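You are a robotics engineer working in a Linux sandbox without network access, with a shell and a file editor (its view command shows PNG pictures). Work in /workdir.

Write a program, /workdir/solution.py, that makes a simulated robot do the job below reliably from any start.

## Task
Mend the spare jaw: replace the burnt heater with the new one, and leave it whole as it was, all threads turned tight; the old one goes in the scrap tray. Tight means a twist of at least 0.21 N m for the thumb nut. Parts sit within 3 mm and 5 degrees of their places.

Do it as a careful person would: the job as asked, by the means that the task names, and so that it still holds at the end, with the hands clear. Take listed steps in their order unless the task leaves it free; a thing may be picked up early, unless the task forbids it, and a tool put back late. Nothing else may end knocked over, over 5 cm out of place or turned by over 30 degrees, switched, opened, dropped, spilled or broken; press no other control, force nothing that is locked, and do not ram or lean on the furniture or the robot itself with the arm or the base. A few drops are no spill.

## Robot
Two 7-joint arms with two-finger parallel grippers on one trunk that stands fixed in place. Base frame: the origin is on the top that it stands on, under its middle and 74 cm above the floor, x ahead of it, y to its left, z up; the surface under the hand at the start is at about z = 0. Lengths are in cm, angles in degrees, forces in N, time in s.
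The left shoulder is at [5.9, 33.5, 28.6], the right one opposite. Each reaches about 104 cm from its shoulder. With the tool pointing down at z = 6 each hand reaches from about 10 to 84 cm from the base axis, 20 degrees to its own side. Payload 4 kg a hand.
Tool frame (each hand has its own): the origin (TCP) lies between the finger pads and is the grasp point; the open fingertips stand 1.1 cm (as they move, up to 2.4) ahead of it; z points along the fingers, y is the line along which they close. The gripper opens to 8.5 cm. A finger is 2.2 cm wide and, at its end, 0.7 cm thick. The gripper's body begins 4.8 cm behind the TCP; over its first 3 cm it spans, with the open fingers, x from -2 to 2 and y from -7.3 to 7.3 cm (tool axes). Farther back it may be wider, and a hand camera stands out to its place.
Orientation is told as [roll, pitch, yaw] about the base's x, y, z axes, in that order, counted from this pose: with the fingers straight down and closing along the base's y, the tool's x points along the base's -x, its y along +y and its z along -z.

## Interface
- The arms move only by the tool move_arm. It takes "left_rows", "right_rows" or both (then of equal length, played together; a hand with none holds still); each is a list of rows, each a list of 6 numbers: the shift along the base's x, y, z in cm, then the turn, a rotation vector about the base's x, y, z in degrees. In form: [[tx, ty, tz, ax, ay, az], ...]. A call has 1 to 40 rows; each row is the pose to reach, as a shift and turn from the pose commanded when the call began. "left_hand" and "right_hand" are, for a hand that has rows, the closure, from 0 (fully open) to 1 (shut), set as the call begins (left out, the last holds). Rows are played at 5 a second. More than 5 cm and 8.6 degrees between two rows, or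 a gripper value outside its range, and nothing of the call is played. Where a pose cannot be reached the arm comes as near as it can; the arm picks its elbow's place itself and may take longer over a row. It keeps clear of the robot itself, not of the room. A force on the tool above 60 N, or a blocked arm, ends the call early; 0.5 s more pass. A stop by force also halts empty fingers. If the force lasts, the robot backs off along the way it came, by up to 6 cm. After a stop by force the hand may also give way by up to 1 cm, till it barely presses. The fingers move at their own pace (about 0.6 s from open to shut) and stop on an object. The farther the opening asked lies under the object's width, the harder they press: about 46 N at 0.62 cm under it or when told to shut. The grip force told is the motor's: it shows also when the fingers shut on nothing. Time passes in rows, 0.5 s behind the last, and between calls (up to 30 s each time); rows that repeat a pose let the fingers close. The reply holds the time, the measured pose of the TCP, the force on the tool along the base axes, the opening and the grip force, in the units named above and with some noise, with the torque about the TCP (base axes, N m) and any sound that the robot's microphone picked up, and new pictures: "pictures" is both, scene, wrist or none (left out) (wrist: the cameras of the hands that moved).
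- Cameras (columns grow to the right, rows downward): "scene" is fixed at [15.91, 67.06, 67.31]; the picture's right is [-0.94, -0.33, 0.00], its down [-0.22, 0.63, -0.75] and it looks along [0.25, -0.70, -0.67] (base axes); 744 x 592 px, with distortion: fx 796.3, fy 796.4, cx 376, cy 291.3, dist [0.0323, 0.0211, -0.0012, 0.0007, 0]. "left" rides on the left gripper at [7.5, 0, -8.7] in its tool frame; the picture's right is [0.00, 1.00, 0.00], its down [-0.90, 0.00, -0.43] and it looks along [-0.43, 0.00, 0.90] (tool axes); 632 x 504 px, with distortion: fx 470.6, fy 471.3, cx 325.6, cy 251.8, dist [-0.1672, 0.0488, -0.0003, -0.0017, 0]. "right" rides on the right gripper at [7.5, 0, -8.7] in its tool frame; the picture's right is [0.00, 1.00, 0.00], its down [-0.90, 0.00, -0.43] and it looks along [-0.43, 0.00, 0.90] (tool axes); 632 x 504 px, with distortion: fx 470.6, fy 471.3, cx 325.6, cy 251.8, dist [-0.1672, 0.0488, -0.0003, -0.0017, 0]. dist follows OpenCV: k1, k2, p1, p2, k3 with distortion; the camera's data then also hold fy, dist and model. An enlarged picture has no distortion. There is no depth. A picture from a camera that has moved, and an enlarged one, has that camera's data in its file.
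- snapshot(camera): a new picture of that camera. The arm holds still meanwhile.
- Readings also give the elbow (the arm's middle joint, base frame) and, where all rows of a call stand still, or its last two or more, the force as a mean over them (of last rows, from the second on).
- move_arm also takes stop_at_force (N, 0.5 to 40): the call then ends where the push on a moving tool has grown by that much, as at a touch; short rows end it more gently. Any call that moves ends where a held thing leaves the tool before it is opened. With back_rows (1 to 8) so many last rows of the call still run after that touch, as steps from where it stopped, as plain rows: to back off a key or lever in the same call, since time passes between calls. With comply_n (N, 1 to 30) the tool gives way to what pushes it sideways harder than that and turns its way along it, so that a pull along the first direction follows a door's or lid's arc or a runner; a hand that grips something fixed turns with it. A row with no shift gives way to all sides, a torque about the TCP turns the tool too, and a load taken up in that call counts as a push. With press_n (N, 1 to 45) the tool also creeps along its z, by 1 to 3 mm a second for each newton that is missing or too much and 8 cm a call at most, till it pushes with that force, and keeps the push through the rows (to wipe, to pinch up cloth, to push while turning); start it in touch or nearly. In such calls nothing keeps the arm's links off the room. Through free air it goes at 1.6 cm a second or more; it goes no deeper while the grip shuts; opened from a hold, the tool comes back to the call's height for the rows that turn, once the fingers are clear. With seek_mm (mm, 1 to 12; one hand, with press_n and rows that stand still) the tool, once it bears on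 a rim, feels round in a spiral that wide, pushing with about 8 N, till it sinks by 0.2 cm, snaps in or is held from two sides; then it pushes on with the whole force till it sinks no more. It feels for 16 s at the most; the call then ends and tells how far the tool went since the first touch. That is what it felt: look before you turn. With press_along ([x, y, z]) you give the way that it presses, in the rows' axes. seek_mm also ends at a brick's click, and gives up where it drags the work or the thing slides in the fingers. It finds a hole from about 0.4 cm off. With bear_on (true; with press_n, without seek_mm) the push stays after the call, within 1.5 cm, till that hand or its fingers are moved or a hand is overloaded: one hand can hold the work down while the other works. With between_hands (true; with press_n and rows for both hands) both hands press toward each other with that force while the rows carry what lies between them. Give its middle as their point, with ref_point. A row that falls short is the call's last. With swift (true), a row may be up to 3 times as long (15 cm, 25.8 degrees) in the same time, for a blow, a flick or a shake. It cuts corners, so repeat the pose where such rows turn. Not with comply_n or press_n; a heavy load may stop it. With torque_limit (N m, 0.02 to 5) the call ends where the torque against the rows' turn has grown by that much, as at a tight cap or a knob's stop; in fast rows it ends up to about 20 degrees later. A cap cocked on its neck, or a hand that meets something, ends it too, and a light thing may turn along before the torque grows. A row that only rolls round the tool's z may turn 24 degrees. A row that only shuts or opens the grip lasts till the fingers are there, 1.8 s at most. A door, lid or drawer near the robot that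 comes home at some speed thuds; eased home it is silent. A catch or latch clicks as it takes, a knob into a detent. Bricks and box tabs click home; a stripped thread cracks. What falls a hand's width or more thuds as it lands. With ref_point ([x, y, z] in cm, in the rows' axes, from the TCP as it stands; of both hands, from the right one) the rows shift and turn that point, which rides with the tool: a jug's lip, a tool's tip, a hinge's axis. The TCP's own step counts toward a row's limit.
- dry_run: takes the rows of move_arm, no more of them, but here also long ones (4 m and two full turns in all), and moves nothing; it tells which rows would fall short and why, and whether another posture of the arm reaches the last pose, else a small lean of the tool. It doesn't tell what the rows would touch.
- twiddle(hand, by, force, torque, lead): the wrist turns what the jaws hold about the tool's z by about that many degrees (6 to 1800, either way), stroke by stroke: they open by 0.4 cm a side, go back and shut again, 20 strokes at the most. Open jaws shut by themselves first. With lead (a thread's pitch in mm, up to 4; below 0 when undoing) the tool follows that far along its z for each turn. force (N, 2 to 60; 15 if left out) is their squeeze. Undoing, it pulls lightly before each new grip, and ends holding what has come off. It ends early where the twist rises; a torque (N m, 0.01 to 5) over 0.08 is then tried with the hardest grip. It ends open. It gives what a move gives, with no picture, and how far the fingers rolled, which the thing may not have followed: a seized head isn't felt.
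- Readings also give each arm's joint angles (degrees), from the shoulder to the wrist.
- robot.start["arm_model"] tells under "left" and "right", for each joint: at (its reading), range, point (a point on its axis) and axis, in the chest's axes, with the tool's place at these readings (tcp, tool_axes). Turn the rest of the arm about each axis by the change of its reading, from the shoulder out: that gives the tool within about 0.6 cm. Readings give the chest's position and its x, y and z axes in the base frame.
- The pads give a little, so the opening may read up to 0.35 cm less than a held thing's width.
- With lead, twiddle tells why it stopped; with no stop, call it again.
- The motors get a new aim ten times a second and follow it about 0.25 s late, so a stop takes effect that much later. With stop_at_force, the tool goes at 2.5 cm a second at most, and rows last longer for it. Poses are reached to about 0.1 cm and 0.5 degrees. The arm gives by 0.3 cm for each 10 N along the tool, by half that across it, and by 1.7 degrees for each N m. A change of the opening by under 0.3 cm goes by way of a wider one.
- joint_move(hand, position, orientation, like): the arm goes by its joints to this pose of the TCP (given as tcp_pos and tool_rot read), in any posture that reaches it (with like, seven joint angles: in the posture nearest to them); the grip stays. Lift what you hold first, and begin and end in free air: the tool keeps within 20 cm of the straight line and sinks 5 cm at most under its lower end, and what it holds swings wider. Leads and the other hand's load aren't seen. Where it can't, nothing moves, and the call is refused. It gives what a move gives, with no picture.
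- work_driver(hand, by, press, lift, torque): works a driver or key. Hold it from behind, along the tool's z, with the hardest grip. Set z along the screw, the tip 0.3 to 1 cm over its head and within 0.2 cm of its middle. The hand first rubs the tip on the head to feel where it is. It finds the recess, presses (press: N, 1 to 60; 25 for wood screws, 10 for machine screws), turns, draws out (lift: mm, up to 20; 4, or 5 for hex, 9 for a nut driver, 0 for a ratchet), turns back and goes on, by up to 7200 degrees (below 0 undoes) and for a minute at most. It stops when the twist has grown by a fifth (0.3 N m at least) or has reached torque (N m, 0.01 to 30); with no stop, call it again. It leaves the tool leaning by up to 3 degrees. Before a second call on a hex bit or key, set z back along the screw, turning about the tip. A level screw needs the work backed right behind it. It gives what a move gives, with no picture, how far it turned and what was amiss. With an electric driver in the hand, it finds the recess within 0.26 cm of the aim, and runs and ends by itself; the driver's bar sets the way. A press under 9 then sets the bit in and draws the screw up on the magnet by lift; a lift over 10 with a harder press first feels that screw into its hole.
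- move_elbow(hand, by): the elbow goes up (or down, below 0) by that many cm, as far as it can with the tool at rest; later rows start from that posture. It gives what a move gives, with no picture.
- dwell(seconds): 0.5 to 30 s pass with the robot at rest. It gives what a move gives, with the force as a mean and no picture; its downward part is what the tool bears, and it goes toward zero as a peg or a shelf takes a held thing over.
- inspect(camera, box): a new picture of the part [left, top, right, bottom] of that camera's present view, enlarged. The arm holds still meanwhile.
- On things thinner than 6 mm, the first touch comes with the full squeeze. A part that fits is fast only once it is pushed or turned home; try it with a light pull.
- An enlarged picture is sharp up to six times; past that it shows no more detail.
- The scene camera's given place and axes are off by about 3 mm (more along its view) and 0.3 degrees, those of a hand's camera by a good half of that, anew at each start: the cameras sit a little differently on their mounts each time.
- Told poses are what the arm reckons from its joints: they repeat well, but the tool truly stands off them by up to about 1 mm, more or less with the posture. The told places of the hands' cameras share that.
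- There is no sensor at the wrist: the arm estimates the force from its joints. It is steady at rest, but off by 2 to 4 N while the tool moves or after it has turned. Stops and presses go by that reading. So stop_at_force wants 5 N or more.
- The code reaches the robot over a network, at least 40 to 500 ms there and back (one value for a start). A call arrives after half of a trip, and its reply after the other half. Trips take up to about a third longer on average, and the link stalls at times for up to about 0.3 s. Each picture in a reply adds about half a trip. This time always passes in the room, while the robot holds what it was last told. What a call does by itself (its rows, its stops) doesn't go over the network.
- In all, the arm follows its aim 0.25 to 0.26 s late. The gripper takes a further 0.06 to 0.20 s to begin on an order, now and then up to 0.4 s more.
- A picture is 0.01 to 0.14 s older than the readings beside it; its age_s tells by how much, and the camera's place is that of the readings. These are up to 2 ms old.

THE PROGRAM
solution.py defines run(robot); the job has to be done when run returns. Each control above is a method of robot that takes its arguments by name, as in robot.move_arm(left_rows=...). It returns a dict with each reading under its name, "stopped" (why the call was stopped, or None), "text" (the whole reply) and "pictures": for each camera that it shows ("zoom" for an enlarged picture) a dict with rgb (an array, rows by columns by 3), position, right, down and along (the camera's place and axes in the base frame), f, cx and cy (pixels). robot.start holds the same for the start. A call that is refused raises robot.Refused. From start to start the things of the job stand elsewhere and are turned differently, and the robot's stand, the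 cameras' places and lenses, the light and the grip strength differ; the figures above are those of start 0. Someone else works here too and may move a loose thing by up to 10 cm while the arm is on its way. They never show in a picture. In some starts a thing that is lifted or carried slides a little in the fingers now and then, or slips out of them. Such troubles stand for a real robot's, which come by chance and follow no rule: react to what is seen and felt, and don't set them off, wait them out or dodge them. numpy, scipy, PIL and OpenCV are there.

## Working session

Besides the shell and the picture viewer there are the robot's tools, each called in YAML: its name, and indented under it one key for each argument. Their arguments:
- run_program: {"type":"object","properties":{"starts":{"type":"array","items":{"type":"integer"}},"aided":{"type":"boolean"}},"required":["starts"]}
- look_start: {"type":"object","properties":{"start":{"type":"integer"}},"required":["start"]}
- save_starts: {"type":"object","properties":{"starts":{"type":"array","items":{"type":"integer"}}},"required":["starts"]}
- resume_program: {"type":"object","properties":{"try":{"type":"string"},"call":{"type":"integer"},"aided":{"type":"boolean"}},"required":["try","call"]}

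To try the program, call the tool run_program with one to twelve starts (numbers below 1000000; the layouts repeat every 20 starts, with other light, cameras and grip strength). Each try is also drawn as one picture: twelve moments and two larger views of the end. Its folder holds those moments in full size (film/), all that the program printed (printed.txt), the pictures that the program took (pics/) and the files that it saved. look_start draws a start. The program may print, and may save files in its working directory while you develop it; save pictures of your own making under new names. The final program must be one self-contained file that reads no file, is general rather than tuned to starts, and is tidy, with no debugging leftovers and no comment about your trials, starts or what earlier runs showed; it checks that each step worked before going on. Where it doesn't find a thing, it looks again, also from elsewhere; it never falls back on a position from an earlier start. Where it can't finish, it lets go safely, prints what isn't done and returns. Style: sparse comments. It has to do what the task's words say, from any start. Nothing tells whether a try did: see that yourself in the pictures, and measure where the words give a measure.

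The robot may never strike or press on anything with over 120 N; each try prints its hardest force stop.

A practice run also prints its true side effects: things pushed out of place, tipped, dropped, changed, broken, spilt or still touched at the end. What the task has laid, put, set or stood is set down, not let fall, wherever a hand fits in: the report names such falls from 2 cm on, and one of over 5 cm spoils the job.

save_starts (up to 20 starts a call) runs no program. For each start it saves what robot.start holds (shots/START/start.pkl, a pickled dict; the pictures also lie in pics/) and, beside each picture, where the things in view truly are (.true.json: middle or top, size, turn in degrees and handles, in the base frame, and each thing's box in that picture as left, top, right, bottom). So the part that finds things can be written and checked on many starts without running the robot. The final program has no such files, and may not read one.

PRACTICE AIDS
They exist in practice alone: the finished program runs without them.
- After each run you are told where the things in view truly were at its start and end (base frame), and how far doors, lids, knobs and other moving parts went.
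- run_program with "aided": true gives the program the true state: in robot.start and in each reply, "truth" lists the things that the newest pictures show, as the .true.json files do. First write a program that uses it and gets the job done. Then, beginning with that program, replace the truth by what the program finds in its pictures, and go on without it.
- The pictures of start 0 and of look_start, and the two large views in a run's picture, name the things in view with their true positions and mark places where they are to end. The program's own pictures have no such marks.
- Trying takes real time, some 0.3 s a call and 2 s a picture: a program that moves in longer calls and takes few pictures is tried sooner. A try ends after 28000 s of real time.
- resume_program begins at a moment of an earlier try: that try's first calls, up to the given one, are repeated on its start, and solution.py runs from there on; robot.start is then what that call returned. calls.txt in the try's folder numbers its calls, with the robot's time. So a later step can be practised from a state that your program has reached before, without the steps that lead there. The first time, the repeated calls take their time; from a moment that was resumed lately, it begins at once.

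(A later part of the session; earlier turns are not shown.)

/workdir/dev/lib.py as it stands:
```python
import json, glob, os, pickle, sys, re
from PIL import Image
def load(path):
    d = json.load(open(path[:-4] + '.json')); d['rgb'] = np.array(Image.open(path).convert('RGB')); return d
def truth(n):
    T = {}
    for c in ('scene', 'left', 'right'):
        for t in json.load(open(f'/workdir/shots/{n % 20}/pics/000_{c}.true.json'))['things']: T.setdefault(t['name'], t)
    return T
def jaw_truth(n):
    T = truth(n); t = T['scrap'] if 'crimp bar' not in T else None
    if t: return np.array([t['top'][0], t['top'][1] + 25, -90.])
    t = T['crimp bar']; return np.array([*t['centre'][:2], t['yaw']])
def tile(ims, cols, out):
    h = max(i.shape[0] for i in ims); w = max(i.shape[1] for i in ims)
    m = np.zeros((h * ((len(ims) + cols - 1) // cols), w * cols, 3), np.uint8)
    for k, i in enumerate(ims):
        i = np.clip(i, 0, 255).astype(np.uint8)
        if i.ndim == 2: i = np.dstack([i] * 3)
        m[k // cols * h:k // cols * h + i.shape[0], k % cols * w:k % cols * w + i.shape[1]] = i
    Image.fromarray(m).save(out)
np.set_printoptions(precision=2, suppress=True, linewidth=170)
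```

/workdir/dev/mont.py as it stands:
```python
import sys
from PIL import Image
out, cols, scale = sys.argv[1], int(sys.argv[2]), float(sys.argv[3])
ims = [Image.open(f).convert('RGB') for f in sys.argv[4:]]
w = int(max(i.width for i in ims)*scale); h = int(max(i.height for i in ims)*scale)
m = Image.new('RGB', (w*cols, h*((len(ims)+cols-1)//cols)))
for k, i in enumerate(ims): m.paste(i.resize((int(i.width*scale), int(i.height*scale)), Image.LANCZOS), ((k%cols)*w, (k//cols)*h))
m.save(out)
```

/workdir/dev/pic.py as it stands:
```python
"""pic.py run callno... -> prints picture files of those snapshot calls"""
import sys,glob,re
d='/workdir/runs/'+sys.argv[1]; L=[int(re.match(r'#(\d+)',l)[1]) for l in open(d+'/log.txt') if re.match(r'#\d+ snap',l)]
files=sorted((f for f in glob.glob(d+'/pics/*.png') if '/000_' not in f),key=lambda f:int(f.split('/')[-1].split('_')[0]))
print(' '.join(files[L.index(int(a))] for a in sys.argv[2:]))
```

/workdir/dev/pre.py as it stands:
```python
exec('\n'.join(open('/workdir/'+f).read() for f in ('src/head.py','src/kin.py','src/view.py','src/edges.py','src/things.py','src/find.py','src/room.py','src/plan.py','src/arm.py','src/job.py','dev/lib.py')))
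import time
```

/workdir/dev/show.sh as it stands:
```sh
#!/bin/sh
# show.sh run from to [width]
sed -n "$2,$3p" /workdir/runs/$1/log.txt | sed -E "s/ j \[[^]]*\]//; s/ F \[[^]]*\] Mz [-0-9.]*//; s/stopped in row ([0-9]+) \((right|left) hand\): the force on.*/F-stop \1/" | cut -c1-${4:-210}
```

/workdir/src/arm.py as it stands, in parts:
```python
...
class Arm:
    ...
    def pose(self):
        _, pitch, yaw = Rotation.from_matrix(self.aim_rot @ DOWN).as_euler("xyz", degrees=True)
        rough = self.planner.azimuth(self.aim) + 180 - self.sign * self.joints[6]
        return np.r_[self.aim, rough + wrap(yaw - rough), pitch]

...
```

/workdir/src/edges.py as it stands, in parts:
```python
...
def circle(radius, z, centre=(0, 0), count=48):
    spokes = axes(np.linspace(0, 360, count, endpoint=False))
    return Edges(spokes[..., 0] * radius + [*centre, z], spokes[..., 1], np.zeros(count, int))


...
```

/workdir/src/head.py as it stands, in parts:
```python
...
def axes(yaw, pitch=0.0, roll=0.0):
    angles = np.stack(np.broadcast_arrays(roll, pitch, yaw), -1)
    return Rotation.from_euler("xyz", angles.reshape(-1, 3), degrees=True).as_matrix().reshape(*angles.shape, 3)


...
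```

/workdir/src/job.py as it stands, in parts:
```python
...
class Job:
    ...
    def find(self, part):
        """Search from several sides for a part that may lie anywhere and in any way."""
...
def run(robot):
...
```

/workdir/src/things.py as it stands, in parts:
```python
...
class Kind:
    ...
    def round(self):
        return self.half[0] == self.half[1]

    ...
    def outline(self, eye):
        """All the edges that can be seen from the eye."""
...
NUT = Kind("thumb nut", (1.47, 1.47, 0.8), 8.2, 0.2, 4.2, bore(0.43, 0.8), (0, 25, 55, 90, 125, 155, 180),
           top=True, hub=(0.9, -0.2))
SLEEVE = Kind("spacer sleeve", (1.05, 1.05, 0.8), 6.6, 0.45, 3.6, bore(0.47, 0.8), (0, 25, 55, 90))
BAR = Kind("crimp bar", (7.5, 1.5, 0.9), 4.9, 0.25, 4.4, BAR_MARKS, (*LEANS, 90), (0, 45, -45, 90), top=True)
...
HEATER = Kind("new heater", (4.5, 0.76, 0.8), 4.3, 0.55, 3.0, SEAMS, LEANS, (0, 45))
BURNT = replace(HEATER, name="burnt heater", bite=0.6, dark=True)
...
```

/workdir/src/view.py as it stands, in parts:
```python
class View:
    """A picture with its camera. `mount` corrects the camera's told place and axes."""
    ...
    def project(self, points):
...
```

```bash
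cd /workdir; dev/show.sh 024_start700 700 730 330; echo; dev/show.sh 024_start703 496 522 330; echo; dev/show.sh 024_start704 529 556 330
```

```text
#444 t949 mo r 12 {'_force': 9} [31.54, -5.0, 6.61] [0.1, -0.1, -90.3] w 4.41 
#445 t950 mo r 1  [31.55, -5.0, 6.61] [0.1, 0.0, -89.8] w 4.41 
#446 t951 mo r 1 {'t_hand': 1.0} [31.52, -5.01, 6.61] [0.0, -0.1, -89.7] w 3.0 
#447 t953 mo r 7  [31.49, -5.05, 10.01] [0.1, -0.1, -89.8] w 3.0 
DROP crimp bar from [31.55, -5.01, 10.03, 270.07, 0.0]
#448 t954 mo r 2 {'t_hand': 0.55} [31.57, -4.99, 11.07] [0.1, 0.0, -89.8] w 3.84 
#449 t955 mo r 1 {'t_hand': 1.0} [31.61, -5.0, 10.97] [-0.4, -0.2, -89.8] w 0.0 
crimp bar: INJECTED
#450 t956 mo r 1 {'t_hand': 0.86} [31.61, -5.0, 10.96] [-0.4, -0.2, -89.8] w 1.2 
#451 t957 mo r 2  [31.53, -5.05, 12.37] [-0.3, -0.1, -89.8] w 1.2 
>> pick crimp bar<lost [31.61, -5.0, 4.9, 270.01, 0.0]> on the bench
>> find crimp bar<lost [31.61, -5.0, 4.9, 270.01, 0.0]>
  = plan (. .) -> 56 
#453 t959 mo r 4 {'t_hand': 0.0} [31.56, 0.58, 25.06] [-0.2, 0.1, -89.8] w 8.53 
  = approach 56 8.60 -> Plan(right 0.7 None [31.6, 0.6, 25.1, 270.2, 0.0]) 
#454 snap right 
  = plan (. .) -> 58 
#456 t962 mo r 12 {'t_hand': 0.0} [25.9, -5.09, 25.06] [0.0, 0.1, 0.2] w 8.53 
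  = approach 58 8.60 -> Plan(right 4.8 None [26.0, -5.0, 25.1, 360.2, 0.0]) 
#457 snap right 
  = plan (. .) -> 47 
#459 t965 mo r 12 {'t_hand': 0.0} [31.84, -4.98, 25.16] [-0.3, -0.2, -94.1] w 8.53 
#460 t968 mo r 11 {'t_hand': 0.0} [37.24, -4.92, 25.12] [-0.4, -0.3, 180.0] w 8.53 
  = approach 47 8.60 -> Plan(right 3.4 None [37.2, -5.0, 25.1, 180.2, 0.0]) 
#461 snap right 
  = locate 3 crimp bar [31.61, -5.0] 14.00 -> (([31.29, -5.16, 6.01, 90.17, 0.04, 35.85] 0.60) ([31.57, -5.06, 5.81, 90.03, 7.87, -2.47] 0.60) ([32.93, -5.11, 5.36, 90.35, -7.05, 88.45] 0.60) ([31.31, -5.21, 5.95, 90.33, 179.82, -36.2] 0.58)) (15.3s)
  = plan [0.0, 3.0] (.) -> 8 
#463 t987 mo r 12 {'t_hand': 0.0} [33.03, 5.0, 37.95] [0.0, -0.1, -89.9] w 8.53 
  = approach 8 8.60 -> Plan(right 2.3 None [33.0, 5.0, 38.0, 270.0, 0.0]) 
#464 snap right 
  = part_candidates crimp bar (35.00 0.00) 60.00 -> ((0.54 28.00 -0.60 90.00) (0.53 28.00 -8.60 90.00) (0.53 35.80 -32.00 90.00) (0.53 27.20 -32.00 90.00)) (0.8s)

#306 t844 mo r 1 {'t_hand': 1.0} [31.41, 5.07, 6.67] [0.3, 0.0, -90.2] w 3.0 !! head pan, tilt: [-2.2, 60.0]
#307 t847 mo r 9  [31.36, 4.99, 11.03] [0.2, 0.0, -90.1] w 3.0 !! head pan, tilt: [-2.2, 60.0]
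DROP crimp bar from [31.37, 5.04, 11.0, 269.97, -0.02]
#308 t848 mo r 1 {'t_hand': 0.55} [31.38, 5.07, 12.5] [0.2, 0.0, -90.1] w 3.85 !! head pan, tilt: [-2.2, 60.0]
#309 t850 mo r 1 {'t_hand': 1.0} [31.37, 5.06, 12.47] [0.2, 0.0, -90.1] w 0.0 !! head pan, tilt: [-2.2, 60.0]
crimp bar: INJECTED
#310 t852 mo r 1 {'t_hand': 0.86} [31.38, 5.05, 12.46] [-0.3, 0.0, -90.1] w 1.2 !! head pan, tilt: [-2.2, 60.0]
>> pick crimp bar<lost [31.37, 5.06, 4.9, 270.08, 0.0]> on the bench
>> find crimp bar<lost [31.37, 5.06, 4.9, 270.08, 0.0]>
  = plan (. .) -> 57 
#312 t854 mo r 4 {'t_hand': 0.0} [34.16, 9.93, 25.05] [-0.1, 0.3, -119.9] w 8.47 !! head pan, tilt: [-2.2, 60.0]
  = approach 57 8.60 -> Plan(right 1.5 None [34.2, 9.9, 25.1, 239.9, 0.0]) 
#313 snap right 
  = plan (. .) -> 58 
#315 t860 mo r 15 {'t_hand': 0.0} [25.77, 5.08, 25.11] [-0.1, -0.3, 0.0] w 8.47 !! head pan, tilt: [-2.2, 60.0]
  = approach 58 8.60 -> Plan(right 6.0 None [25.7, 5.1, 25.1, 359.9, 0.0]) 
#316 snap right 
  = plan (. .) -> 48 
#318 t865 mo r 12 {'t_hand': 0.0} [31.62, 5.04, 25.1] [-0.1, 0.2, -94.0] w 8.47 !! head pan, tilt: [-2.2, 60.0]
#319 t868 mo r 11 {'t_hand': 0.0} [37.01, 5.06, 25.09] [-0.1, -0.1, -180.0] w 8.47 !! head pan, tilt: [-2.2, 60.0]
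  = approach 48 8.60 -> Plan(right 2.8 None [37.0, 5.1, 25.1, 179.9, 0.0]) 
#320 snap right 
  = locate 3 crimp bar [31.37, 5.06] 14.00 -> (([29.74, 4.75, 4.45, 90.31, 180.59, 61.56] 0.65) ([30.31, 4.97, 5.13, 90.3, -0.05, -42.86] 0.63) ([30.32, 4.94, 5.13, 90.28, 180.06, 43.3] 0.62) ([30.26, 5.03, 5.39, 89.84, 179.74, 61.61] 0.61)) (16.2s)
  = plan [0.0, 3.0] (.) -> 8 
#322 t889 mo r 12 {'t_hand': 0.0} [32.98, 4.99, 37.99] [0.0, 0.1, -89.9] w 8.47 !! head pan, tilt: [-2.2, 60.0]
  = approach 8 8.60 -> Plan(right 2.7 None [33.0, 5.0, 38.0, 270.0, 0.0]) 
#323 snap right 

#321 t829 mo r 1 {'t_hand': 1.0} [55.07, -3.51, 6.6] [0.0, 0.0, -179.9] w 2.99 
#322 t832 mo r 8  [54.99, -3.54, 10.53] [-0.1, -0.1, -179.9] w 2.99 
DROP crimp bar from [55.07, -3.52, 10.51, 179.97, -0.03]
#323 t833 mo r 1 {'t_hand': 0.55} [55.02, -3.51, 10.96] [-0.1, -0.1, -179.9] w 3.83 
#324 t835 mo r 1 {'t_hand': 1.0} [55.0, -3.51, 10.94] [0.3, 0.2, -179.9] w 0.0 
crimp bar: INJECTED
#325 t836 mo r 1 {'t_hand': 0.86} [55.0, -3.51, 10.93] [0.3, 0.2, -179.9] w 1.19 
#326 t837 mo r 2  [55.02, -3.52, 12.47] [0.3, 0.3, -179.9] w 1.19 
>> pick crimp bar<lost [55.0, -3.51, 4.9, 179.92, 0.0]> on the bench
>> find crimp bar<lost [55.0, -3.51, 4.9, 179.92, 0.0]>
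  = plan (. .) -> 46 
#328 t839 mo r 4 {'t_hand': 0.0} [60.64, -3.55, 25.23] [0.2, 0.3, 179.8] w 8.53 
  = approach 46 8.60 -> Plan(right 1.7 None [60.6, -3.5, 25.1, 180.1, 0.0]) 
#329 snap right 
  = plan (. .) -> 32 
#331 t843 mo r 12 {'t_hand': 0.0} [54.97, 2.13, 25.13] [0.4, 0.1, -89.9] w 8.53 
  = approach 32 8.60 -> Plan(right 3.8 None [55.0, 2.1, 25.1, 270.1, 0.0]) 
#332 snap right 
  = plan (. .) -> 51 
#334 t848 mo r 12 {'t_hand': 0.0} [55.06, -3.75, 25.21] [-0.2, 0.1, 175.9] w 8.53 
#335 t851 mo r 11 {'t_hand': 0.0} [55.07, -9.16, 25.08] [0.1, -0.1, 89.9] w 8.53 
  = approach 51 8.60 -> Plan(right 4.3 None [55.0, -9.1, 25.1, 90.1, 0.0]) 
#336 snap right 
  = locate 3 crimp bar [55.0, -3.51] 14.00 -> (([54.94, -2.22, 5.35, -0.3, -7.77, 88.33] 0.58) ([55.06, -3.34, 5.39, -0.32, 180.09, 41.89] 0.57) ([55.06, -3.36, 5.47, -0.05, 0.63, -42.52] 0.57) ([54.96, -2.24, 5.38, -0.22, 172.3, -87.83] 0.56)) (18.0s)
  = plan [0.0, 3.0] (.) -> 8 
#337 t870 mo r 1  [55.07, -9.15, 25.1] [0.1, 0.0, 90.1] w 8.53 
#338 t872 mo r 4  [47.33, -12.89, 38.01] [-0.1, -0.1, 90.1] w 8.53 
#339 t880 jo r 0  [32.66, 4.51, 38.02] [0.2, -0.1, -89.9] w 8.53 
```

```bash
cd /workdir; python dev/mont.py /tmp/m1.png 3 0.8 $(python dev/pic.py 024_start700 454 457 461) $(python dev/pic.py 024_start703 313 316 320) $(python dev/pic.py 024_start704 329 332 336)
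```

```text
(no output)
```

View /tmp/m1.png

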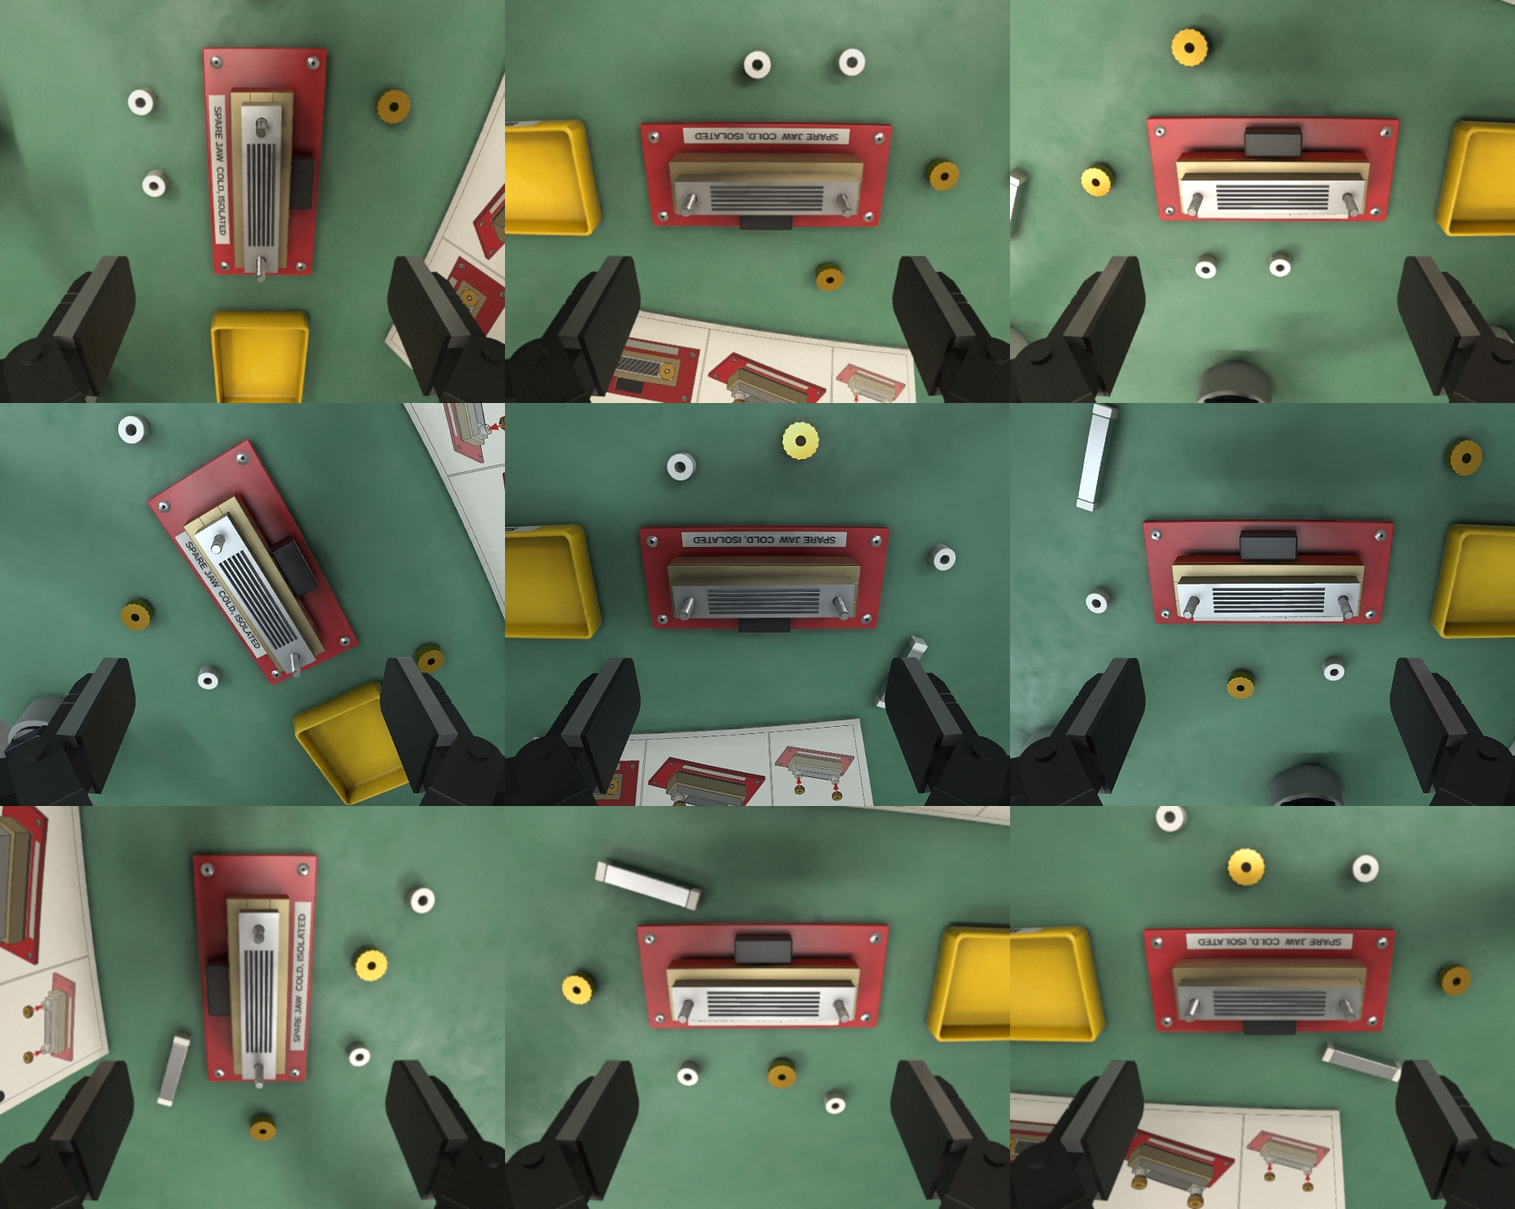

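```bash
cd /workdir
cat > dev/episodes.py <<'E'
"""episodes(run): every find() of a traced run, with the triples of views that it took"""
def episodes(run):
    d = '/workdir/runs/' + run
    L = open(d + '/log.txt').read().split('\n')
    files = sorted((f for f in glob.glob(d + '/pics/*.png') if '/000_' not in f), key=lambda f: int(f.split('/')[-1].split('_')[0]))
    k, out, cur, snaps = -1, [], None, []
    for n, l in enumerate(L, 1):
        if re.match(r'#\d+ snap', l): k += 1; snaps.append(files[k])
        if l.startswith('MOUNT'):
            side = l.split()[1]; mount, jaw = [np.array(json.loads(x)) for x in re.findall(r'\[[^]]*\]', l)]
        m = re.match(r'>> find (.*)<(.*?) (\[.*\]|None)>', l)
        if m and m[3] != 'None':
            cur = dict(run=run[-3:], line=n, name=m[1], place=m[2], pose=np.array(json.loads(m[3])), triples=[], mount=mount, jaw=jaw, side=side, result=None); out.append(cur)
        m = re.match(r'  = locate (\d) .*? (\[.*?\]) ([0-9.]+) -> (.*)', l)
        if m and cur:
            b = re.match(r'\(\((\[.*?\]) ([0-9.]+)', m[4])
            cur['triples'].append(dict(files=snaps[-int(m[1]):], centre=np.array(json.loads(m[2])), radius=float(m[3]), best=(np.array(json.loads(b[1])), float(b[2])) if b else (None, 0)))
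        m = re.match(r'  = settle .*? (\[.*?\]) ->', l)
        if m and cur: cur['result'] = np.array(json.loads(m[1]))
    return out
def views_at(e, i=0): return [View(load(f), e['mount'] if e['side'] in f.split('/')[-1] else None, 8.5) for f in e['triples'][i]['files']]
def draw(v, k, pose, s, size=300):
    rot = axes(*pose[3:]); P = v.project(k.outline((v.position - pose[:3]) @ rot).points @ rot.T + pose[:3]); u = v.project(pose[:3])
    im = cv2.getRectSubPix(v.rgb, (2 * s, 2 * s), tuple(map(float, u))); im = np.clip(cv2.resize(im, (size, size), interpolation=cv2.INTER_CUBIC), 0, 255).astype(np.uint8).copy()
    for p in (P - u) * size / 2 / s + size / 2 - .5: cv2.circle(im, tuple(int(round(x)) for x in p), 0, (255, 0, 255), -1)
    return im
KINDS = {k.name: k for k in (NUT, SLEEVE, BAR, HEATER, BURNT)}
E
cat > /tmp/a.py <<'E'
exec(open('/workdir/dev/pre.py').read()); exec(open('/workdir/dev/episodes.py').read())
for r in ('700','703','704'):
    for e in episodes('024_start'+r):
        t=e['triples'][0]
        if t['best'][1]<0.8 or len(e['triples'])>1:
            print(r,e['line'],e['name'][:6],e['place'][:6],e['pose'][:3],''.join(f.split('_')[-1][0] for f in t['files']),'%.2f'%t['best'][1],None if t['best'][0] is None else t['best'][0].round(1),len(e['triples']),'->',None if e['result'] is None else e['result'].round(1), '%.2f'%max(t['best'][1] for t in e['triples']))
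E
python /tmp/a.py
```

```text
700 125 thumb  lost [23.79  1.8   8.2 ] rrr 0.76 [ 31.1  -1.5   7.  179.9  86.    0. ] 2 -> [ 6.7  6.1  0.8 31.8  0.  -0. ] 0.97
700 332 thumb  on the [43.   2.   0.8] lll 0.52 [42.9  2.   1.3 60.8  1.6  0. ] 2 -> [43.1  1.9  0.7 84.3 -0.7  0. ] 0.90
700 491 spacer lost [ 31.54 -11.2    6.6 ] rrr 0.72 [ 31.6 -11.3   6.6 222.9   4.2  -0. ] 2 -> [ 31.6 -11.3   6.6 222.9   4.2  -0. ] 0.72
700 633 spacer on the [21.  -6.   0.8] lll 0.75 [31.4 -8.3  6.3  0.2 47.6  0. ] 2 -> [21.4 -5.8  0.7  0.6  3.  -0. ] 0.86
700 711 crimp  lost [31.61 -5.    4.9 ] rrr 0.60 [31.3 -5.2  6.  90.2  0.  35.8] 2 -> None 0.60
700 832 crimp  lost [31.61 -5.    4.9 ] lll 0.64 [ 31.5  -5.    6.   90.4 180.1   2.8] 2 -> [ 31.5  -5.    6.   90.4 180.1   2.8] 0.64
700 983 crimp  on the [23.  14.   7.5] rrr 0.49 [ 29.4  -0.2   5.5  78.6 -47.3 -49.4] 3 -> None 0.57
700 1118 crimp  lost [23.  14.   7.5] lll 0.44 [  28.2    0.4    6.4   85.   139.9 -102.5] 3 -> None 0.57
700 1257 crimp  lost [23.  14.   7.5] lll 0.42 [  28.2    0.7    5.5   85.4  139.6 -103.2] 3 -> None 0.57
700 1396 crimp  lost [23.  14.   7.5] lll 0.40 [ 27.9   1.2   6.4  88.2 131.7 -97. ] 3 -> None 0.57
700 1535 crimp  lost [23.  14.   7.5] lll 0.43 [  28.2    0.4    6.4   85.   139.8 -102.2] 3 -> None 0.56
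700 1674 crimp  lost [23.  14.   7.5] lll 0.44 [  28.2    0.4    6.4   84.7  139.8 -102.5] 3 -> None 0.55
700 1813 crimp  lost [23.  14.   7.5] lll 0.46 [  28.2    0.4    6.4   84.7  139.6 -102.5] 3 -> None 0.57
700 1952 crimp  lost [23.  14.   7.5] lll 0.43 [  28.2    0.4    6.4   84.6  139.7 -102. ] 3 -> None 0.57
700 2091 crimp  lost [23.  14.   7.5] lll 0.40 [  28.2    0.4    6.4   84.4  139.4 -102.9] 3 -> None 0.57
700 2230 crimp  lost [23.  14.   7.5] lll 0.43 [  28.2    0.4    6.4   84.7  139.8 -102. ] 3 -> None 0.58
700 2369 crimp  lost [23.  14.   7.5] lll 0.43 [ 28.2   0.6   5.5  85.4 -39.8 104.4] 3 -> None 0.57
700 2508 crimp  lost [23.  14.   7.5] lll 0.43 [ 28.2   0.6   5.5  85.4 -39.8 104.5] 3 -> None 0.56
700 2744 new he lost [30.57  2.07  0.8 ] rrr 0.53 [ 28.1  -4.    1.8  88.4   4.8 -19.1] 2 -> [ 35.6  17.5   0.7 146.1   0.3  -0.1] 0.84
700 2861 new he lost [31.54 -5.02  4.3 ] rrr 0.79 [31.6 -5.   4.3 90.2  0.2 -0.9] 3 -> [ 48.8 -22.9   1.2  78.6  -1.1   5.6] 0.79
700 3011 new he lost [ 48.84 -22.91   1.18] rrr 0.61 [ 52.5 -16.6   2.5  82.7  -0.1   2.2] 2 -> [31.6 -5.   4.3 90.1  0.3  1.1] 0.82
700 3186 spacer lost [31.53  1.15  0.8 ] rrr 0.76 [31.5  1.1  4.7  1.4  0.3 -0. ] 7 -> [31.5  1.1  4.7  1.4  0.3 -0. ] 0.76
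700 3423 spacer on the [21.   2.   0.8] lll 0.69 [ 31.5   0.2   4.8 180.5  92.1  -0. ] 9 -> [ 21.4   1.7   0.8 285.4   2.8  -0. ] 0.76
700 3712 spacer lost [31.54  1.18  6.6 ] rrr 0.72 [31.6  1.2  4.7  1.6 -0.  -0. ] 7 -> [31.6  1.2  4.7  1.6 -0.  -0. ] 0.72
700 3949 spacer on the [21.   2.   0.8] lll 0.60 [ 29.9  -7.5   4.5 180.1  86.9  -0. ] 5 -> [ 21.3   1.8   0.7 177.4  -2.   -0. ] 0.91
700 4357 thumb  lost [37.99 -3.99  0.8 ] rrr 0.73 [51.6 -3.3  1.4 81.6 87.3 -0. ] 9 -> [51.6 -3.3  1.4 81.3 90.  -0. ] 0.85
700 4575 thumb  lost [51.57 -3.32  1.47] rrr 0.85 [51.5 -3.3  1.4 81.4 89.9 -0. ] 10 -> [51.5 -3.3  1.4 81.4 89.9 -0. ] 0.85
700 4843 thumb  lost [51.54 -3.29  1.47] lll 0.66 [51.9 -3.5  1.3 82.1 90.8 -0. ] 10 -> [ 60.5  -4.2   0.8 336.8  51.2   0. ] 0.66
700 5113 thumb  lost [60.47 -4.22  1.65] l 0.00 None 10 -> [ 35.2 -37.4   2.   90.3  85.8  -0. ] 0.83
700 5385 thumb  lost [ 35.18 -37.38   1.95] llr 0.48 [ 35.  -24.2   4.7  89.4  60.5  -0. ] 10 -> [51.6 -3.3  1.4 81.5 90.  -0. ] 0.85
700 5649 thumb  lost [51.55 -3.31  1.47] lll 0.66 [51.9 -3.5  1.3 82.1 90.4 -0. ] 10 -> None 0.66
700 5916 thumb  lost [51.55 -3.31  1.47] lll 0.65 [ 60.5  -4.2   0.8 336.5  50.5   0. ] 10 -> None 0.81
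700 6181 thumb  lost [51.55 -3.31  1.47] lll 0.66 [51.9 -3.5  1.2 82.5 90.4 -0. ] 10 -> None 0.90
700 6448 thumb  lost [51.55 -3.31  1.47] lll 0.61 [ 60.4  -4.2   0.9 336.9  51.3   0. ] 10 -> None 0.61
700 6717 thumb  lost [51.55 -3.31  1.47] lll 0.64 [52.  -3.5  1.2 82.8 90.8 -0. ] 10 -> [ 61.   -2.3   1.2 335.7  50.1   0. ] 0.87
700 6987 thumb  lost [61.03 -2.27  1.64] l 0.00 None 10 -> None 0.80
700 7247 thumb  lost [61.03 -2.27  1.64] l 0.00 None 10 -> None 0.84
700 7507 thumb  lost [61.03 -2.27  1.64] l 0.00 None 10 -> None 0.83
703 265 thumb  lost [25.16 -0.43  8.2 ] rrr 0.85 [ 18.9   8.1   0.8 288.2   3.7   0. ] 2 -> [ 11.2   1.8   0.8 127.2 178.4  -0. ] 0.94
703 504 crimp  lost [31.37  5.06  4.9 ] rrr 0.65 [ 29.7   4.8   4.4  90.3 180.6  61.6] 2 -> [ 29.7   4.8   4.4  90.3 180.6  61.6] 0.65
703 628 crimp  lost [29.74  4.75  4.45] lll 0.77 [ 33.1   5.4   5.2  90.4 186.7 -94.7] 2 -> [ 33.1   5.4   5.2  90.4 186.7 -94.7] 0.77
703 767 crimp  lost [33.1   5.35  5.23] lll 0.60 [31.4  5.1  5.8 90.2 -7.   1. ] 3 -> None 0.60
703 911 crimp  lost [33.1   5.35  5.23] lll 0.63 [ 30.    3.8   6.7  55.3 124.7  51.3] 2 -> [ 30.    3.8   6.7  55.3 124.7  51.3] 0.63
703 1050 crimp  lost [30.05  3.75  7.02] lll 0.66 [31.2  5.   6.1 90.2 -0.3 34.8] 2 -> [31.2  5.   6.1 90.2 -0.3 34.8] 0.66
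704 462 spacer lost [ 63.07 -17.99   6.6 ] rrr 0.78 [ 63.9 -18.6   0.7 156.1   1.5   0. ] 1 -> [ 63.9 -18.6   0.7 156.1   1.5   0. ] 0.78
704 502 spacer on the [ 63.  -18.    0.8] rrr 0.78 [ 63.  -18.    0.7  -2.1   0.4  -0. ] 1 -> [ 63.  -18.    0.7  -2.1   0.4  -0. ] 0.78
704 538 crimp  lost [55.   -3.51  4.9 ] rrr 0.58 [54.9 -2.2  5.4 -0.3 -7.8 88.3] 6 -> [79.6 -8.1  1.6 -0.3  1.3 78.4] 0.63
704 741 crimp  lost [79.65 -8.07  1.61] llr 0.57 [ 79.6   0.7   3.5  -0.2 179.9  42.3] 5 -> [55.  -3.7  5.6 -0.3 -0.4  1.8] 0.71
704 944 crimp  on the [ 43.  -22.    0.9] lll 0.69 [ 43.3 -21.9   1.6  -0.1  -0.1   1.1] 5 -> [ 43.3 -21.9   1.6  -0.1  -0.1   1.1] 0.69
704 1142 crimp  on the [ 43.  -22.    0.9] lll 0.65 [ 42.8 -21.7   2.2   1.7  -9.2  80.6] 6 -> [55.9 -1.9  4.5 -0.6  3.9 82.1] 0.65
704 1338 crimp  lost [55.92 -1.92  4.54] lll 0.57 [52.8 -7.2  3.   1.6 -9.7 82.4] 2 -> [ 42.9 -22.1   0.7   0.   -0.   -0.1] 0.91
704 1438 burnt  lost [76.12 -3.58  4.3 ] rrr 0.79 [67.4 -5.5  1.4 35.8  7.6  4. ] 1 -> [67.4 -5.5  1.4 35.8  7.6  4. ] 0.79
704 2006 thumb  lost [39.51 -3.85  0.8 ] rrr 0.53 [52.5 -3.4  7.4 80.9 88.5 -0. ] 3 -> None 0.53
704 2147 thumb  lost [39.51 -3.85  0.8 ] lll 0.63 [ 51.3  -6.7   2.2  89.7 116.5   0. ] 3 -> [ 51.3  -6.7   2.2  89.7 116.5   0. ] 0.63
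704 2294 thumb  lost [51.29 -6.7   2.21] lll 0.60 [55.3 -2.2  6.6 89.  57.  -0. ] 2 -> [55.3 -2.2  6.6 89.  57.  -0. ] 0.60
704 2434 thumb  lost [55.26 -2.21  6.56] lll 0.55 [ 51.8  -3.8   7.2 258.7  60.1   0. ] 3 -> None 0.55
704 2581 thumb  lost [55.26 -2.21  6.56] lll 0.58 [58.6 -3.7  7.1 99.1 88.5  0. ] 2 -> None 0.58
704 2708 thumb  lost [55.26 -2.21  6.56] lll 0.57 [ 51.8  -3.6   6.7 278.6 124.5  -0. ] 3 -> None 0.57
704 2853 thumb  lost [55.26 -2.21  6.56] lll 0.59 [ 58.1  -3.6   6.7 261.3 123.6  -0. ] 2 -> None 0.59
704 2980 thumb  lost [55.26 -2.21  6.56] lll 0.58 [51.8 -3.6  7.1 96.6 89.9  0. ] 2 -> None 0.58
704 3107 thumb  lost [55.26 -2.21  6.56] lll 0.57 [ 51.5  -3.6   6.9 101.1  89.3  -0. ] 2 -> None 0.57
704 3234 thumb  lost [55.26 -2.21  6.56] lll 0.60 [ 52.1  -3.4   7.1 260.6  88.   -0. ] 3 -> None 0.60
704 3379 thumb  lost [55.26 -2.21  6.56] lll 0.60 [52.7 -3.6  6.8 98.8 56.8  0. ] 2 -> [52.7 -3.6  6.8 98.8 56.8  0. ] 0.60
704 3523 thumb  lost [52.7  -3.63  6.75] lll 0.63 [58.2 -3.8  6.9 82.8 86.2 -0. ] 3 -> [58.2 -3.8  6.9 82.8 86.2 -0. ] 0.63
704 3679 thumb  lost [58.15 -3.78  6.92] lll 0.57 [ 51.9  -4.    7.4 262.1  92.1  -0. ] 2 -> None 0.57
704 3839 thumb  lost [ 56.98 -13.99   0.8 ] lll 0.53 [58.  -7.6  2.4 90.5 93.5  0. ] 2 -> [ 57.  -14.1   0.7  41.6   1.5   0. ] 0.93
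```

```bash
cd /workdir; dev/show.sh 024_start700 4351 4375 250 | grep -v "= plan"; echo ...; dev/show.sh 024_start700 4560 4578 250; echo; dev/show.sh 024_start704 1990 2025 250 | grep -v "= plan"
```

```text
DROP thumb nut from [40.51, -1.1, 12.4, 248.88, 0.01]
#2848 t5993 mo r 2 {'t_hand': 0.56} [37.99, -4.0, 12.41] [0.1, 0.0, -96.6] w 3.76 !! heard: thud
#2849 t5994 mo r 1 {'t_hand': 1.0} [37.99, -3.99, 12.41] [0.1, 0.0, -96.6] w 0.0 
thumb nut: INJECTED
#2850 t5995 mo r 1 {'t_hand': 0.86} [37.99, -4.0, 12.41] [-0.1, -0.1, -96.6] w 1.2 
>> pick thumb nut<lost [37.99, -3.99, 0.8, 234.3, 0.0]> on the jaw
>> find thumb nut<lost [37.99, -3.99, 0.8, 234.3, 0.0]>
#2852 t5997 mo r 4 {'t_hand': 0.0} [40.07, -1.24, 19.58] [-0.2, 0.1, -126.8] w 8.53 
  = approach 59 8.60 -> Plan(right 0.7 None [40.1, -1.2, 19.5, 233.4, 0.0]) 
#2853 snap right TRUTH ('thumb ', [51.5, -3.3, 1.5], -8.0, 90)
#2855 t6001 mo r 16 {'t_hand': 0.0} [34.47, -3.57, 19.5] [-0.2, -0.4, -6.4] w 8.53 
  = approach 53 8.60 -> Plan(right 5.8 None [34.5, -3.6, 19.5, 353.4, 0.0]) 
#2856 snap right 
#2858 t6005 mo r 14 {'t_hand': 0.0} [37.76, -4.88, 19.52] [-0.3, 0.0, -115.6] w 8.53 
#2859 t6008 mo r 13 {'t_hand': 0.0} [40.82, -6.04, 19.53] [-0.2, 0.0, 143.2] w 8.48 
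  = approach 48 8.60 -> Plan(right 4.7 None [40.8, -6.1, 19.5, 143.4, 0.0]) 
#2860 snap right 
  = locate 3 thumb nut [37.99, -3.99] 14.00 -> (([51.56, -3.29, 1.43, 81.58, 87.34, -0.0] 0.73) ([51.81, -3.28, 2.0, 83.87, 81.0, -0.0] 0.51) ([51.55, -3.34, 1.45, 312.48, 127.26, 0.0] 0.49) ([51.91, -3.13, 1.0, 210.76, 168.08, 0.0] 0.48)) (5.5s)
#2862 t6018 mo r 16 {'t_hand': 0.0} [33.03, 5.01, 37.98] [0.3, 0.2, -89.9] w 8.53 
  = approach 8 8.60 -> Plan(right 3.1 None [33.0, 5.0, 38.0, 270.0, 0.0]) 
#2863 snap right 
...
  = approach 5 8.60 -> Plan(right 7.7 None [44.9, -3.2, 18.7, 180.0, 30.0]) 
#2998 snap right 
  = plan (. .) -> 20 
#2999 t6272 mo r 1  [44.86, -3.25, 18.62] [0.1, 30.2, -179.9] w 8.53 
#3000 t6274 mo r 5  [42.47, -5.03, 37.96] [-0.3, 0.3, -179.7] w 8.48 
#3001 t6282 jo r 0  [40.41, -2.44, 38.02] [0.2, -0.1, -30.2] w 8.53 
#3003 t6284 mo r 6 {'t_hand': 0.0} [44.34, 1.0, 17.94] [-0.3, -14.6, -29.9] w 8.53 
  = approach 20 8.60 -> Plan(right 11.2 [41.0, 20.0, 0.0, 68.0, 0.0, 92.0, 109.0] [44.3, 1.0, 18.0, 330.0, -15.0]) 
#3004 snap right 
  = locate 3 thumb nut [51.63, -3.17] 6.00 -> (([51.57, -3.32, 1.35, 81.32, 90.01, -0.0] 0.85) ([51.57, -3.32, 1.36, 81.36, 90.0, -0.0] 0.84) ([52.19, -3.41, 1.31, 87.0, 90.99, 0.0] 0.59) ([52.34, -3.48, 1.83, 80.53, 91.98, -0.0] 0.55)) (5.0s)
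  = settle thumb nut [51.57, -3.32, 1.35, 81.32, 90.01, -0.0] -> (thumb nut [51.57, -3.32, 1.47, 81.32, 90.0]) 
  = plan (. .) thumb nut<astray [51.57, -3.32, 1.47, 81.32, 90.0]> True -> () 
  = approach () 4.20 -> None 
thumb nut: no way to take it was found
>> pick thumb nut<lost [51.57, -3.32, 1.47, 81.32, 90.0]> on the jaw
>> find thumb nut<lost [51.57, -3.32, 1.47, 81.32, 90.0]>
  = plan (. .) -> 32 
#3006 t6290 mo r 1 {'t_hand': 0.0} [44.28, 0.85, 17.97] [-0.1, -15.3, -29.9] w 8.53 
  = approach 32 8.60 -> Plan(right 4.3 None [44.3, 0.9, 18.0, 330.0, -15.0]) 

  = sight thumb nut<on the bench [37.06, -3.96, 0.8, 149.92, 0.0]> [37.08, -3.95] 12.00 -> True 
#1258 t3236 mo r 1  [37.06, -4.03, 6.94] [0.3, 0.0, 149.5] w 4.15 
>> close_on thumb nut<on the bench [37.06, -3.96, 0.8, 149.92, 0.0]> [37.06, -3.96, 2.55, 149.92, 0.0]
#1259 t3236 mo r 1  [37.06, -4.03, 6.95] [-0.2, 0.1, 150.0] w 4.15 
#1260 t3239 mo r 11 {'_force': 9} [37.03, -3.98, 2.53] [-0.2, 0.1, 150.0] w 4.15 
#1261 t3241 mo r 1 {'t_hand': 1.0} [37.04, -3.97, 2.57] [-0.2, 0.1, 150.0] w 2.87 
#1262 t3242 mo r 3  [37.03, -3.96, 7.0] [-0.2, 0.1, 150.0] w 2.87 
#1263 t3244 mo r 3  [37.04, -3.98, 12.42] [0.1, 0.1, 150.0] w 2.87 
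#1265 t3246 mo r 2  [38.36, -3.91, 12.38] [-0.1, -0.2, 165.8] w 2.87 
DROP thumb nut from [38.3, -3.93, 12.41, 165.75, 0.05]
#1266 t3247 mo r 2 {'t_hand': 0.56} [39.51, -3.85, 12.39] [0.0, 0.0, -178.4] w 3.77 !! heard: thud
#1267 t3249 mo r 1 {'t_hand': 1.0} [39.51, -3.85, 12.4] [0.0, 0.0, -178.4] w 0.0 
thumb nut: INJECTED
#1268 t3250 mo r 1 {'t_hand': 0.86} [39.51, -3.85, 12.39] [0.0, 0.0, -178.4] w 1.19 
>> pick thumb nut<lost [39.51, -3.85, 0.8, 149.92, 0.0]> on the jaw
>> find thumb nut<lost [39.51, -3.85, 0.8, 149.92, 0.0]>
#1270 t3252 mo r 4 {'t_hand': 0.0} [42.59, -5.5, 19.61] [-0.1, -0.1, 151.7] w 8.47 
  = approach 60 8.60 -> Plan(right 1.0 None [42.6, -5.5, 19.5, 151.6, 0.0]) 
#1271 snap right TRUTH ('thumb ', [-10.1, -1.0, 0.9], -166.0, 65)
#1273 t3257 mo r 15 {'t_hand': 0.0} [39.46, -0.34, 19.59] [0.1, 0.0, -88.3] w 8.47 
  = approach 50 8.60 -> Plan(right 3.9 None [39.4, -0.4, 19.5, 271.6, 0.0]) 
#1274 snap right 
#1276 t3261 mo r 12 {'t_hand': 0.0} [39.5, -4.05, 19.5] [-0.3, 0.0, 177.3] w 8.47 
#1277 t3264 mo r 11 {'t_hand': 0.0} [39.56, -7.3, 19.58] [-0.1, -0.2, 91.2] w 8.47 
  = approach 58 8.60 -> Plan(right 5.1 None [39.6, -7.3, 19.5, 91.6, 0.0]) 
#1278 snap right 
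  = locate 3 thumb nut [39.51, -3.85] 14.00 -> (([52.52, -3.45, 7.39, 80.87, 88.47, -0.0] 0.53) ([51.32, -3.72, 7.05, 97.97, 87.79, 0.0] 0.52) ([51.36, -4.06, 7.64, 276.82, 121.62, 0.0] 0.52) ([50.79, -3.17, 7.69, 283.15, 86.1, -0.0] 0.52)) (5.0s)
#1280 t3273 mo r 12 {'t_hand': 0.0} [36.16, -0.94, 29.09] [0.2, -0.1, -175.4] w 8.47 
#1281 t3276 mo r 11 {'t_hand': 0.0} [33.02, 5.04, 37.95] [-0.1, -0.2, -90.0] w 8.47 
  = approach 8 8.60 -> Plan(right 5.2 None [33.0, 5.0, 38.0, 270.0, 0.0]) 
#1282 snap right 
```

```bash
cd /workdir; python dev/mont.py /tmp/m1.png 3 0.8 $(python dev/pic.py 024_start700 2853 2856 2860 2863 2998 3004); grep -c TRUTH runs/024_start700/log.txt; tail -5 runs/024_start700/log.txt | cut -c1-200
```

```text
48
thumb nut: it is nowhere to be seen
RESULT FAILED thumb nut on the jaw the thumb nut could not be put on the jaw
#5270 t10996 jo l 0  [45.43, 32.83, 73.02] [-64.8, 0.0, 90.0] F [-0.4, -1.3, 2.6] Mz 0.2 w 8.53 j [2, -20, 1, 75, 1, 60, 89] 
Not done: take the jaw apart; put the burnt heater in the scrap tray; fit the new heater; put the bar and the sleeves back; tighten both thumb nuts.
CPU 2610
```

View /tmp/m1.png

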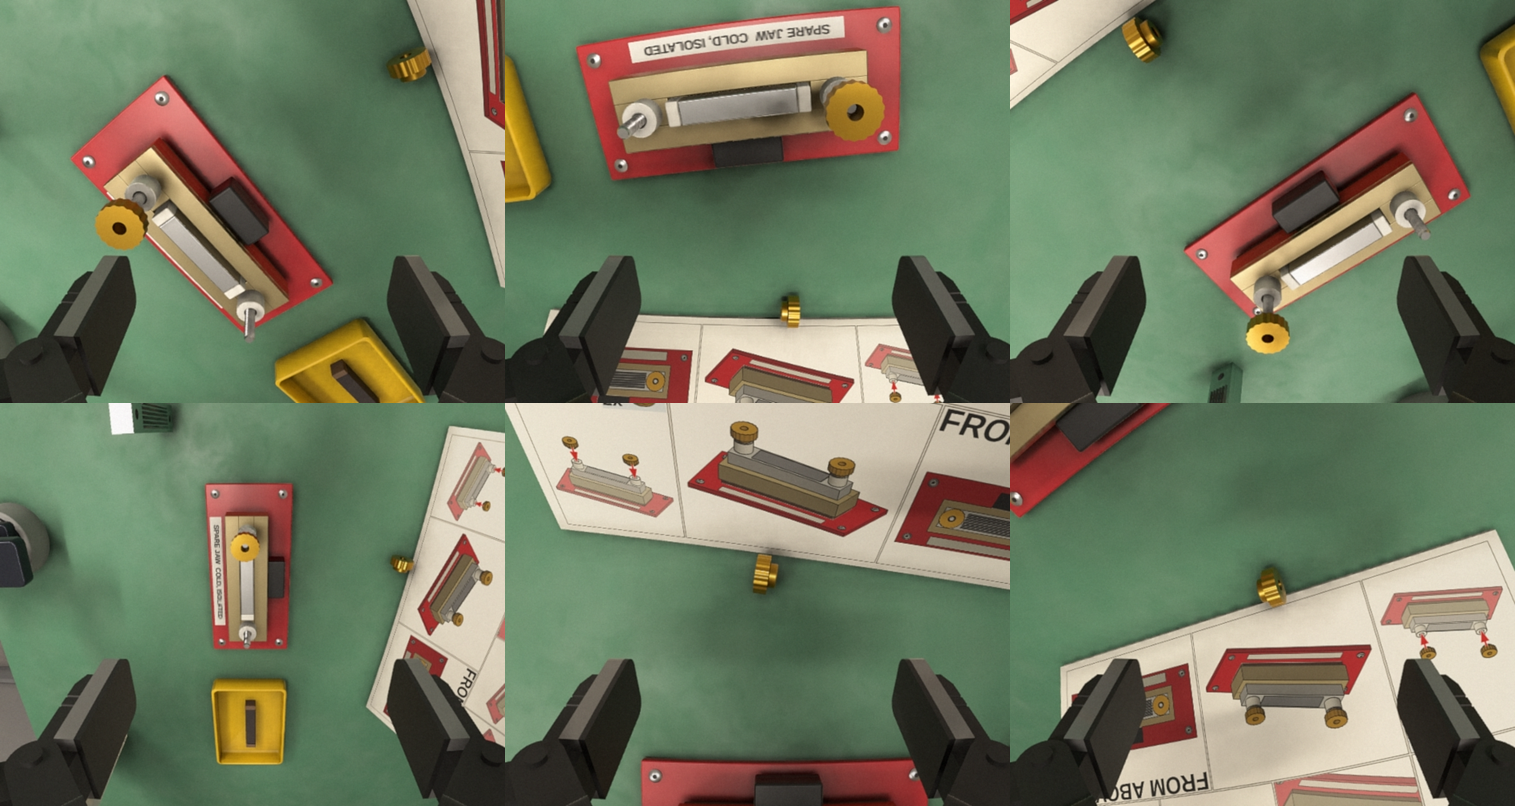

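```bash
cd /workdir; cat dev/mont.py; for r in 804 819; do ls runs/025_start$r/pics/*.png | sed 's/.*\///; s/.png//; s/_right/r/; s/_left/l/; s/_scene/s/' | sort -n | tr '\n' ' '; echo; done
```

```text
import sys
from PIL import Image
out, cols, scale = sys.argv[1], int(sys.argv[2]), float(sys.argv[3])
ims = [Image.open(f).convert('RGB') for f in sys.argv[4:]]
w = int(max(i.width for i in ims)*scale); h = int(max(i.height for i in ims)*scale)
m = Image.new('RGB', (w*cols, h*((len(ims)+cols-1)//cols)))
for k, i in enumerate(ims): m.paste(i.resize((int(i.width*scale), int(i.height*scale)), Image.LANCZOS), ((k%cols)*w, (k//cols)*h))
m.save(out)
000l 000r 000s 006s 010r 014r 018r 023r 030r 033r 037r 040r 044r 095r 101r 149r 152r 157r 169r 177r 181r 185r 197r 202r 214r 219r 230r 233r 238r 243r 246r 252r 259r 263r 266r 270r 273r 280r 283r 291l 294l 297l 300l 306r 309r 312r 316r 322l 325l 328l 331l 334l 340l 344l 357l 360l 364l 372r 375r 378r 382r 385r 392r 395r 402l 406l 409l 412l 415l 418l 423r 426r 429r 434r 439l 443l 446l 449l 460l 469l 472l 476l 483r 486r 489r 493r 497r 501r 504r 507r 513r 519r 527l 530l 533l 536l 541r 544r 547r 552r 557l 561l 564l 567l 570l 574l 577l 585r 588r 594r 597r 608r 616r 619r 624r 634r 641r 644r 646r 656r 662r 666r 668r 680r 687r 691r 693r 703r 709r 713r 715r 725r 731r 736r 738r 748r 808r 812r 814r 824r 886r 
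000l 000r 000s 006s 011r 014r 018r 023r 030r 034r 037r 041r 045r 095r 102r 147r 153r 164r 169r 178r 184r 196r 199r 203r 207r 210r 213r 218r 221r 225r 228r 236l 239l 242l 245l 251r 254r 257r 263r 270r 273r 278r 283l 286l 289l 292l 299l 305l 312l 326l 334l 342l 350l 354l 357l 373r 382r 385r 389r 401r 408r 411r 413r 423r 431r 437r 443r 449r 455r 461r 467r 475r 481r 487r 490r 492r 502r 509r 513r 515r 526r 532r 536r 538r 545r 551r 555r 557r 566r 572r 576r 578r 588r 641r 646r 648r 658r 711r 
```

```bash
cd /workdir; p=runs/025_start804/pics; python dev/mont.py /tmp/m1.png 4 0.6 $p/266_right.png $p/273_right.png $p/280_right.png $p/283_right.png $p/291_left.png $p/357_left.png $p/360_left.png $p/364_left.png $p/469_left.png $p/472_left.png $p/476_left.png $p/585_right.png;  p=runs/025_start819/pics; python dev/mont.py /tmp/m2.png 4 0.6 $p/199_right.png $p/203_right.png $p/207_right.png $p/210_right.png $p/299_left.png $p/305_left.png $p/312_left.png $p/326_left.png $p/334_left.png $p/342_left.png $p/350_left.png $p/382_right.png
```

```text
(no output)
```

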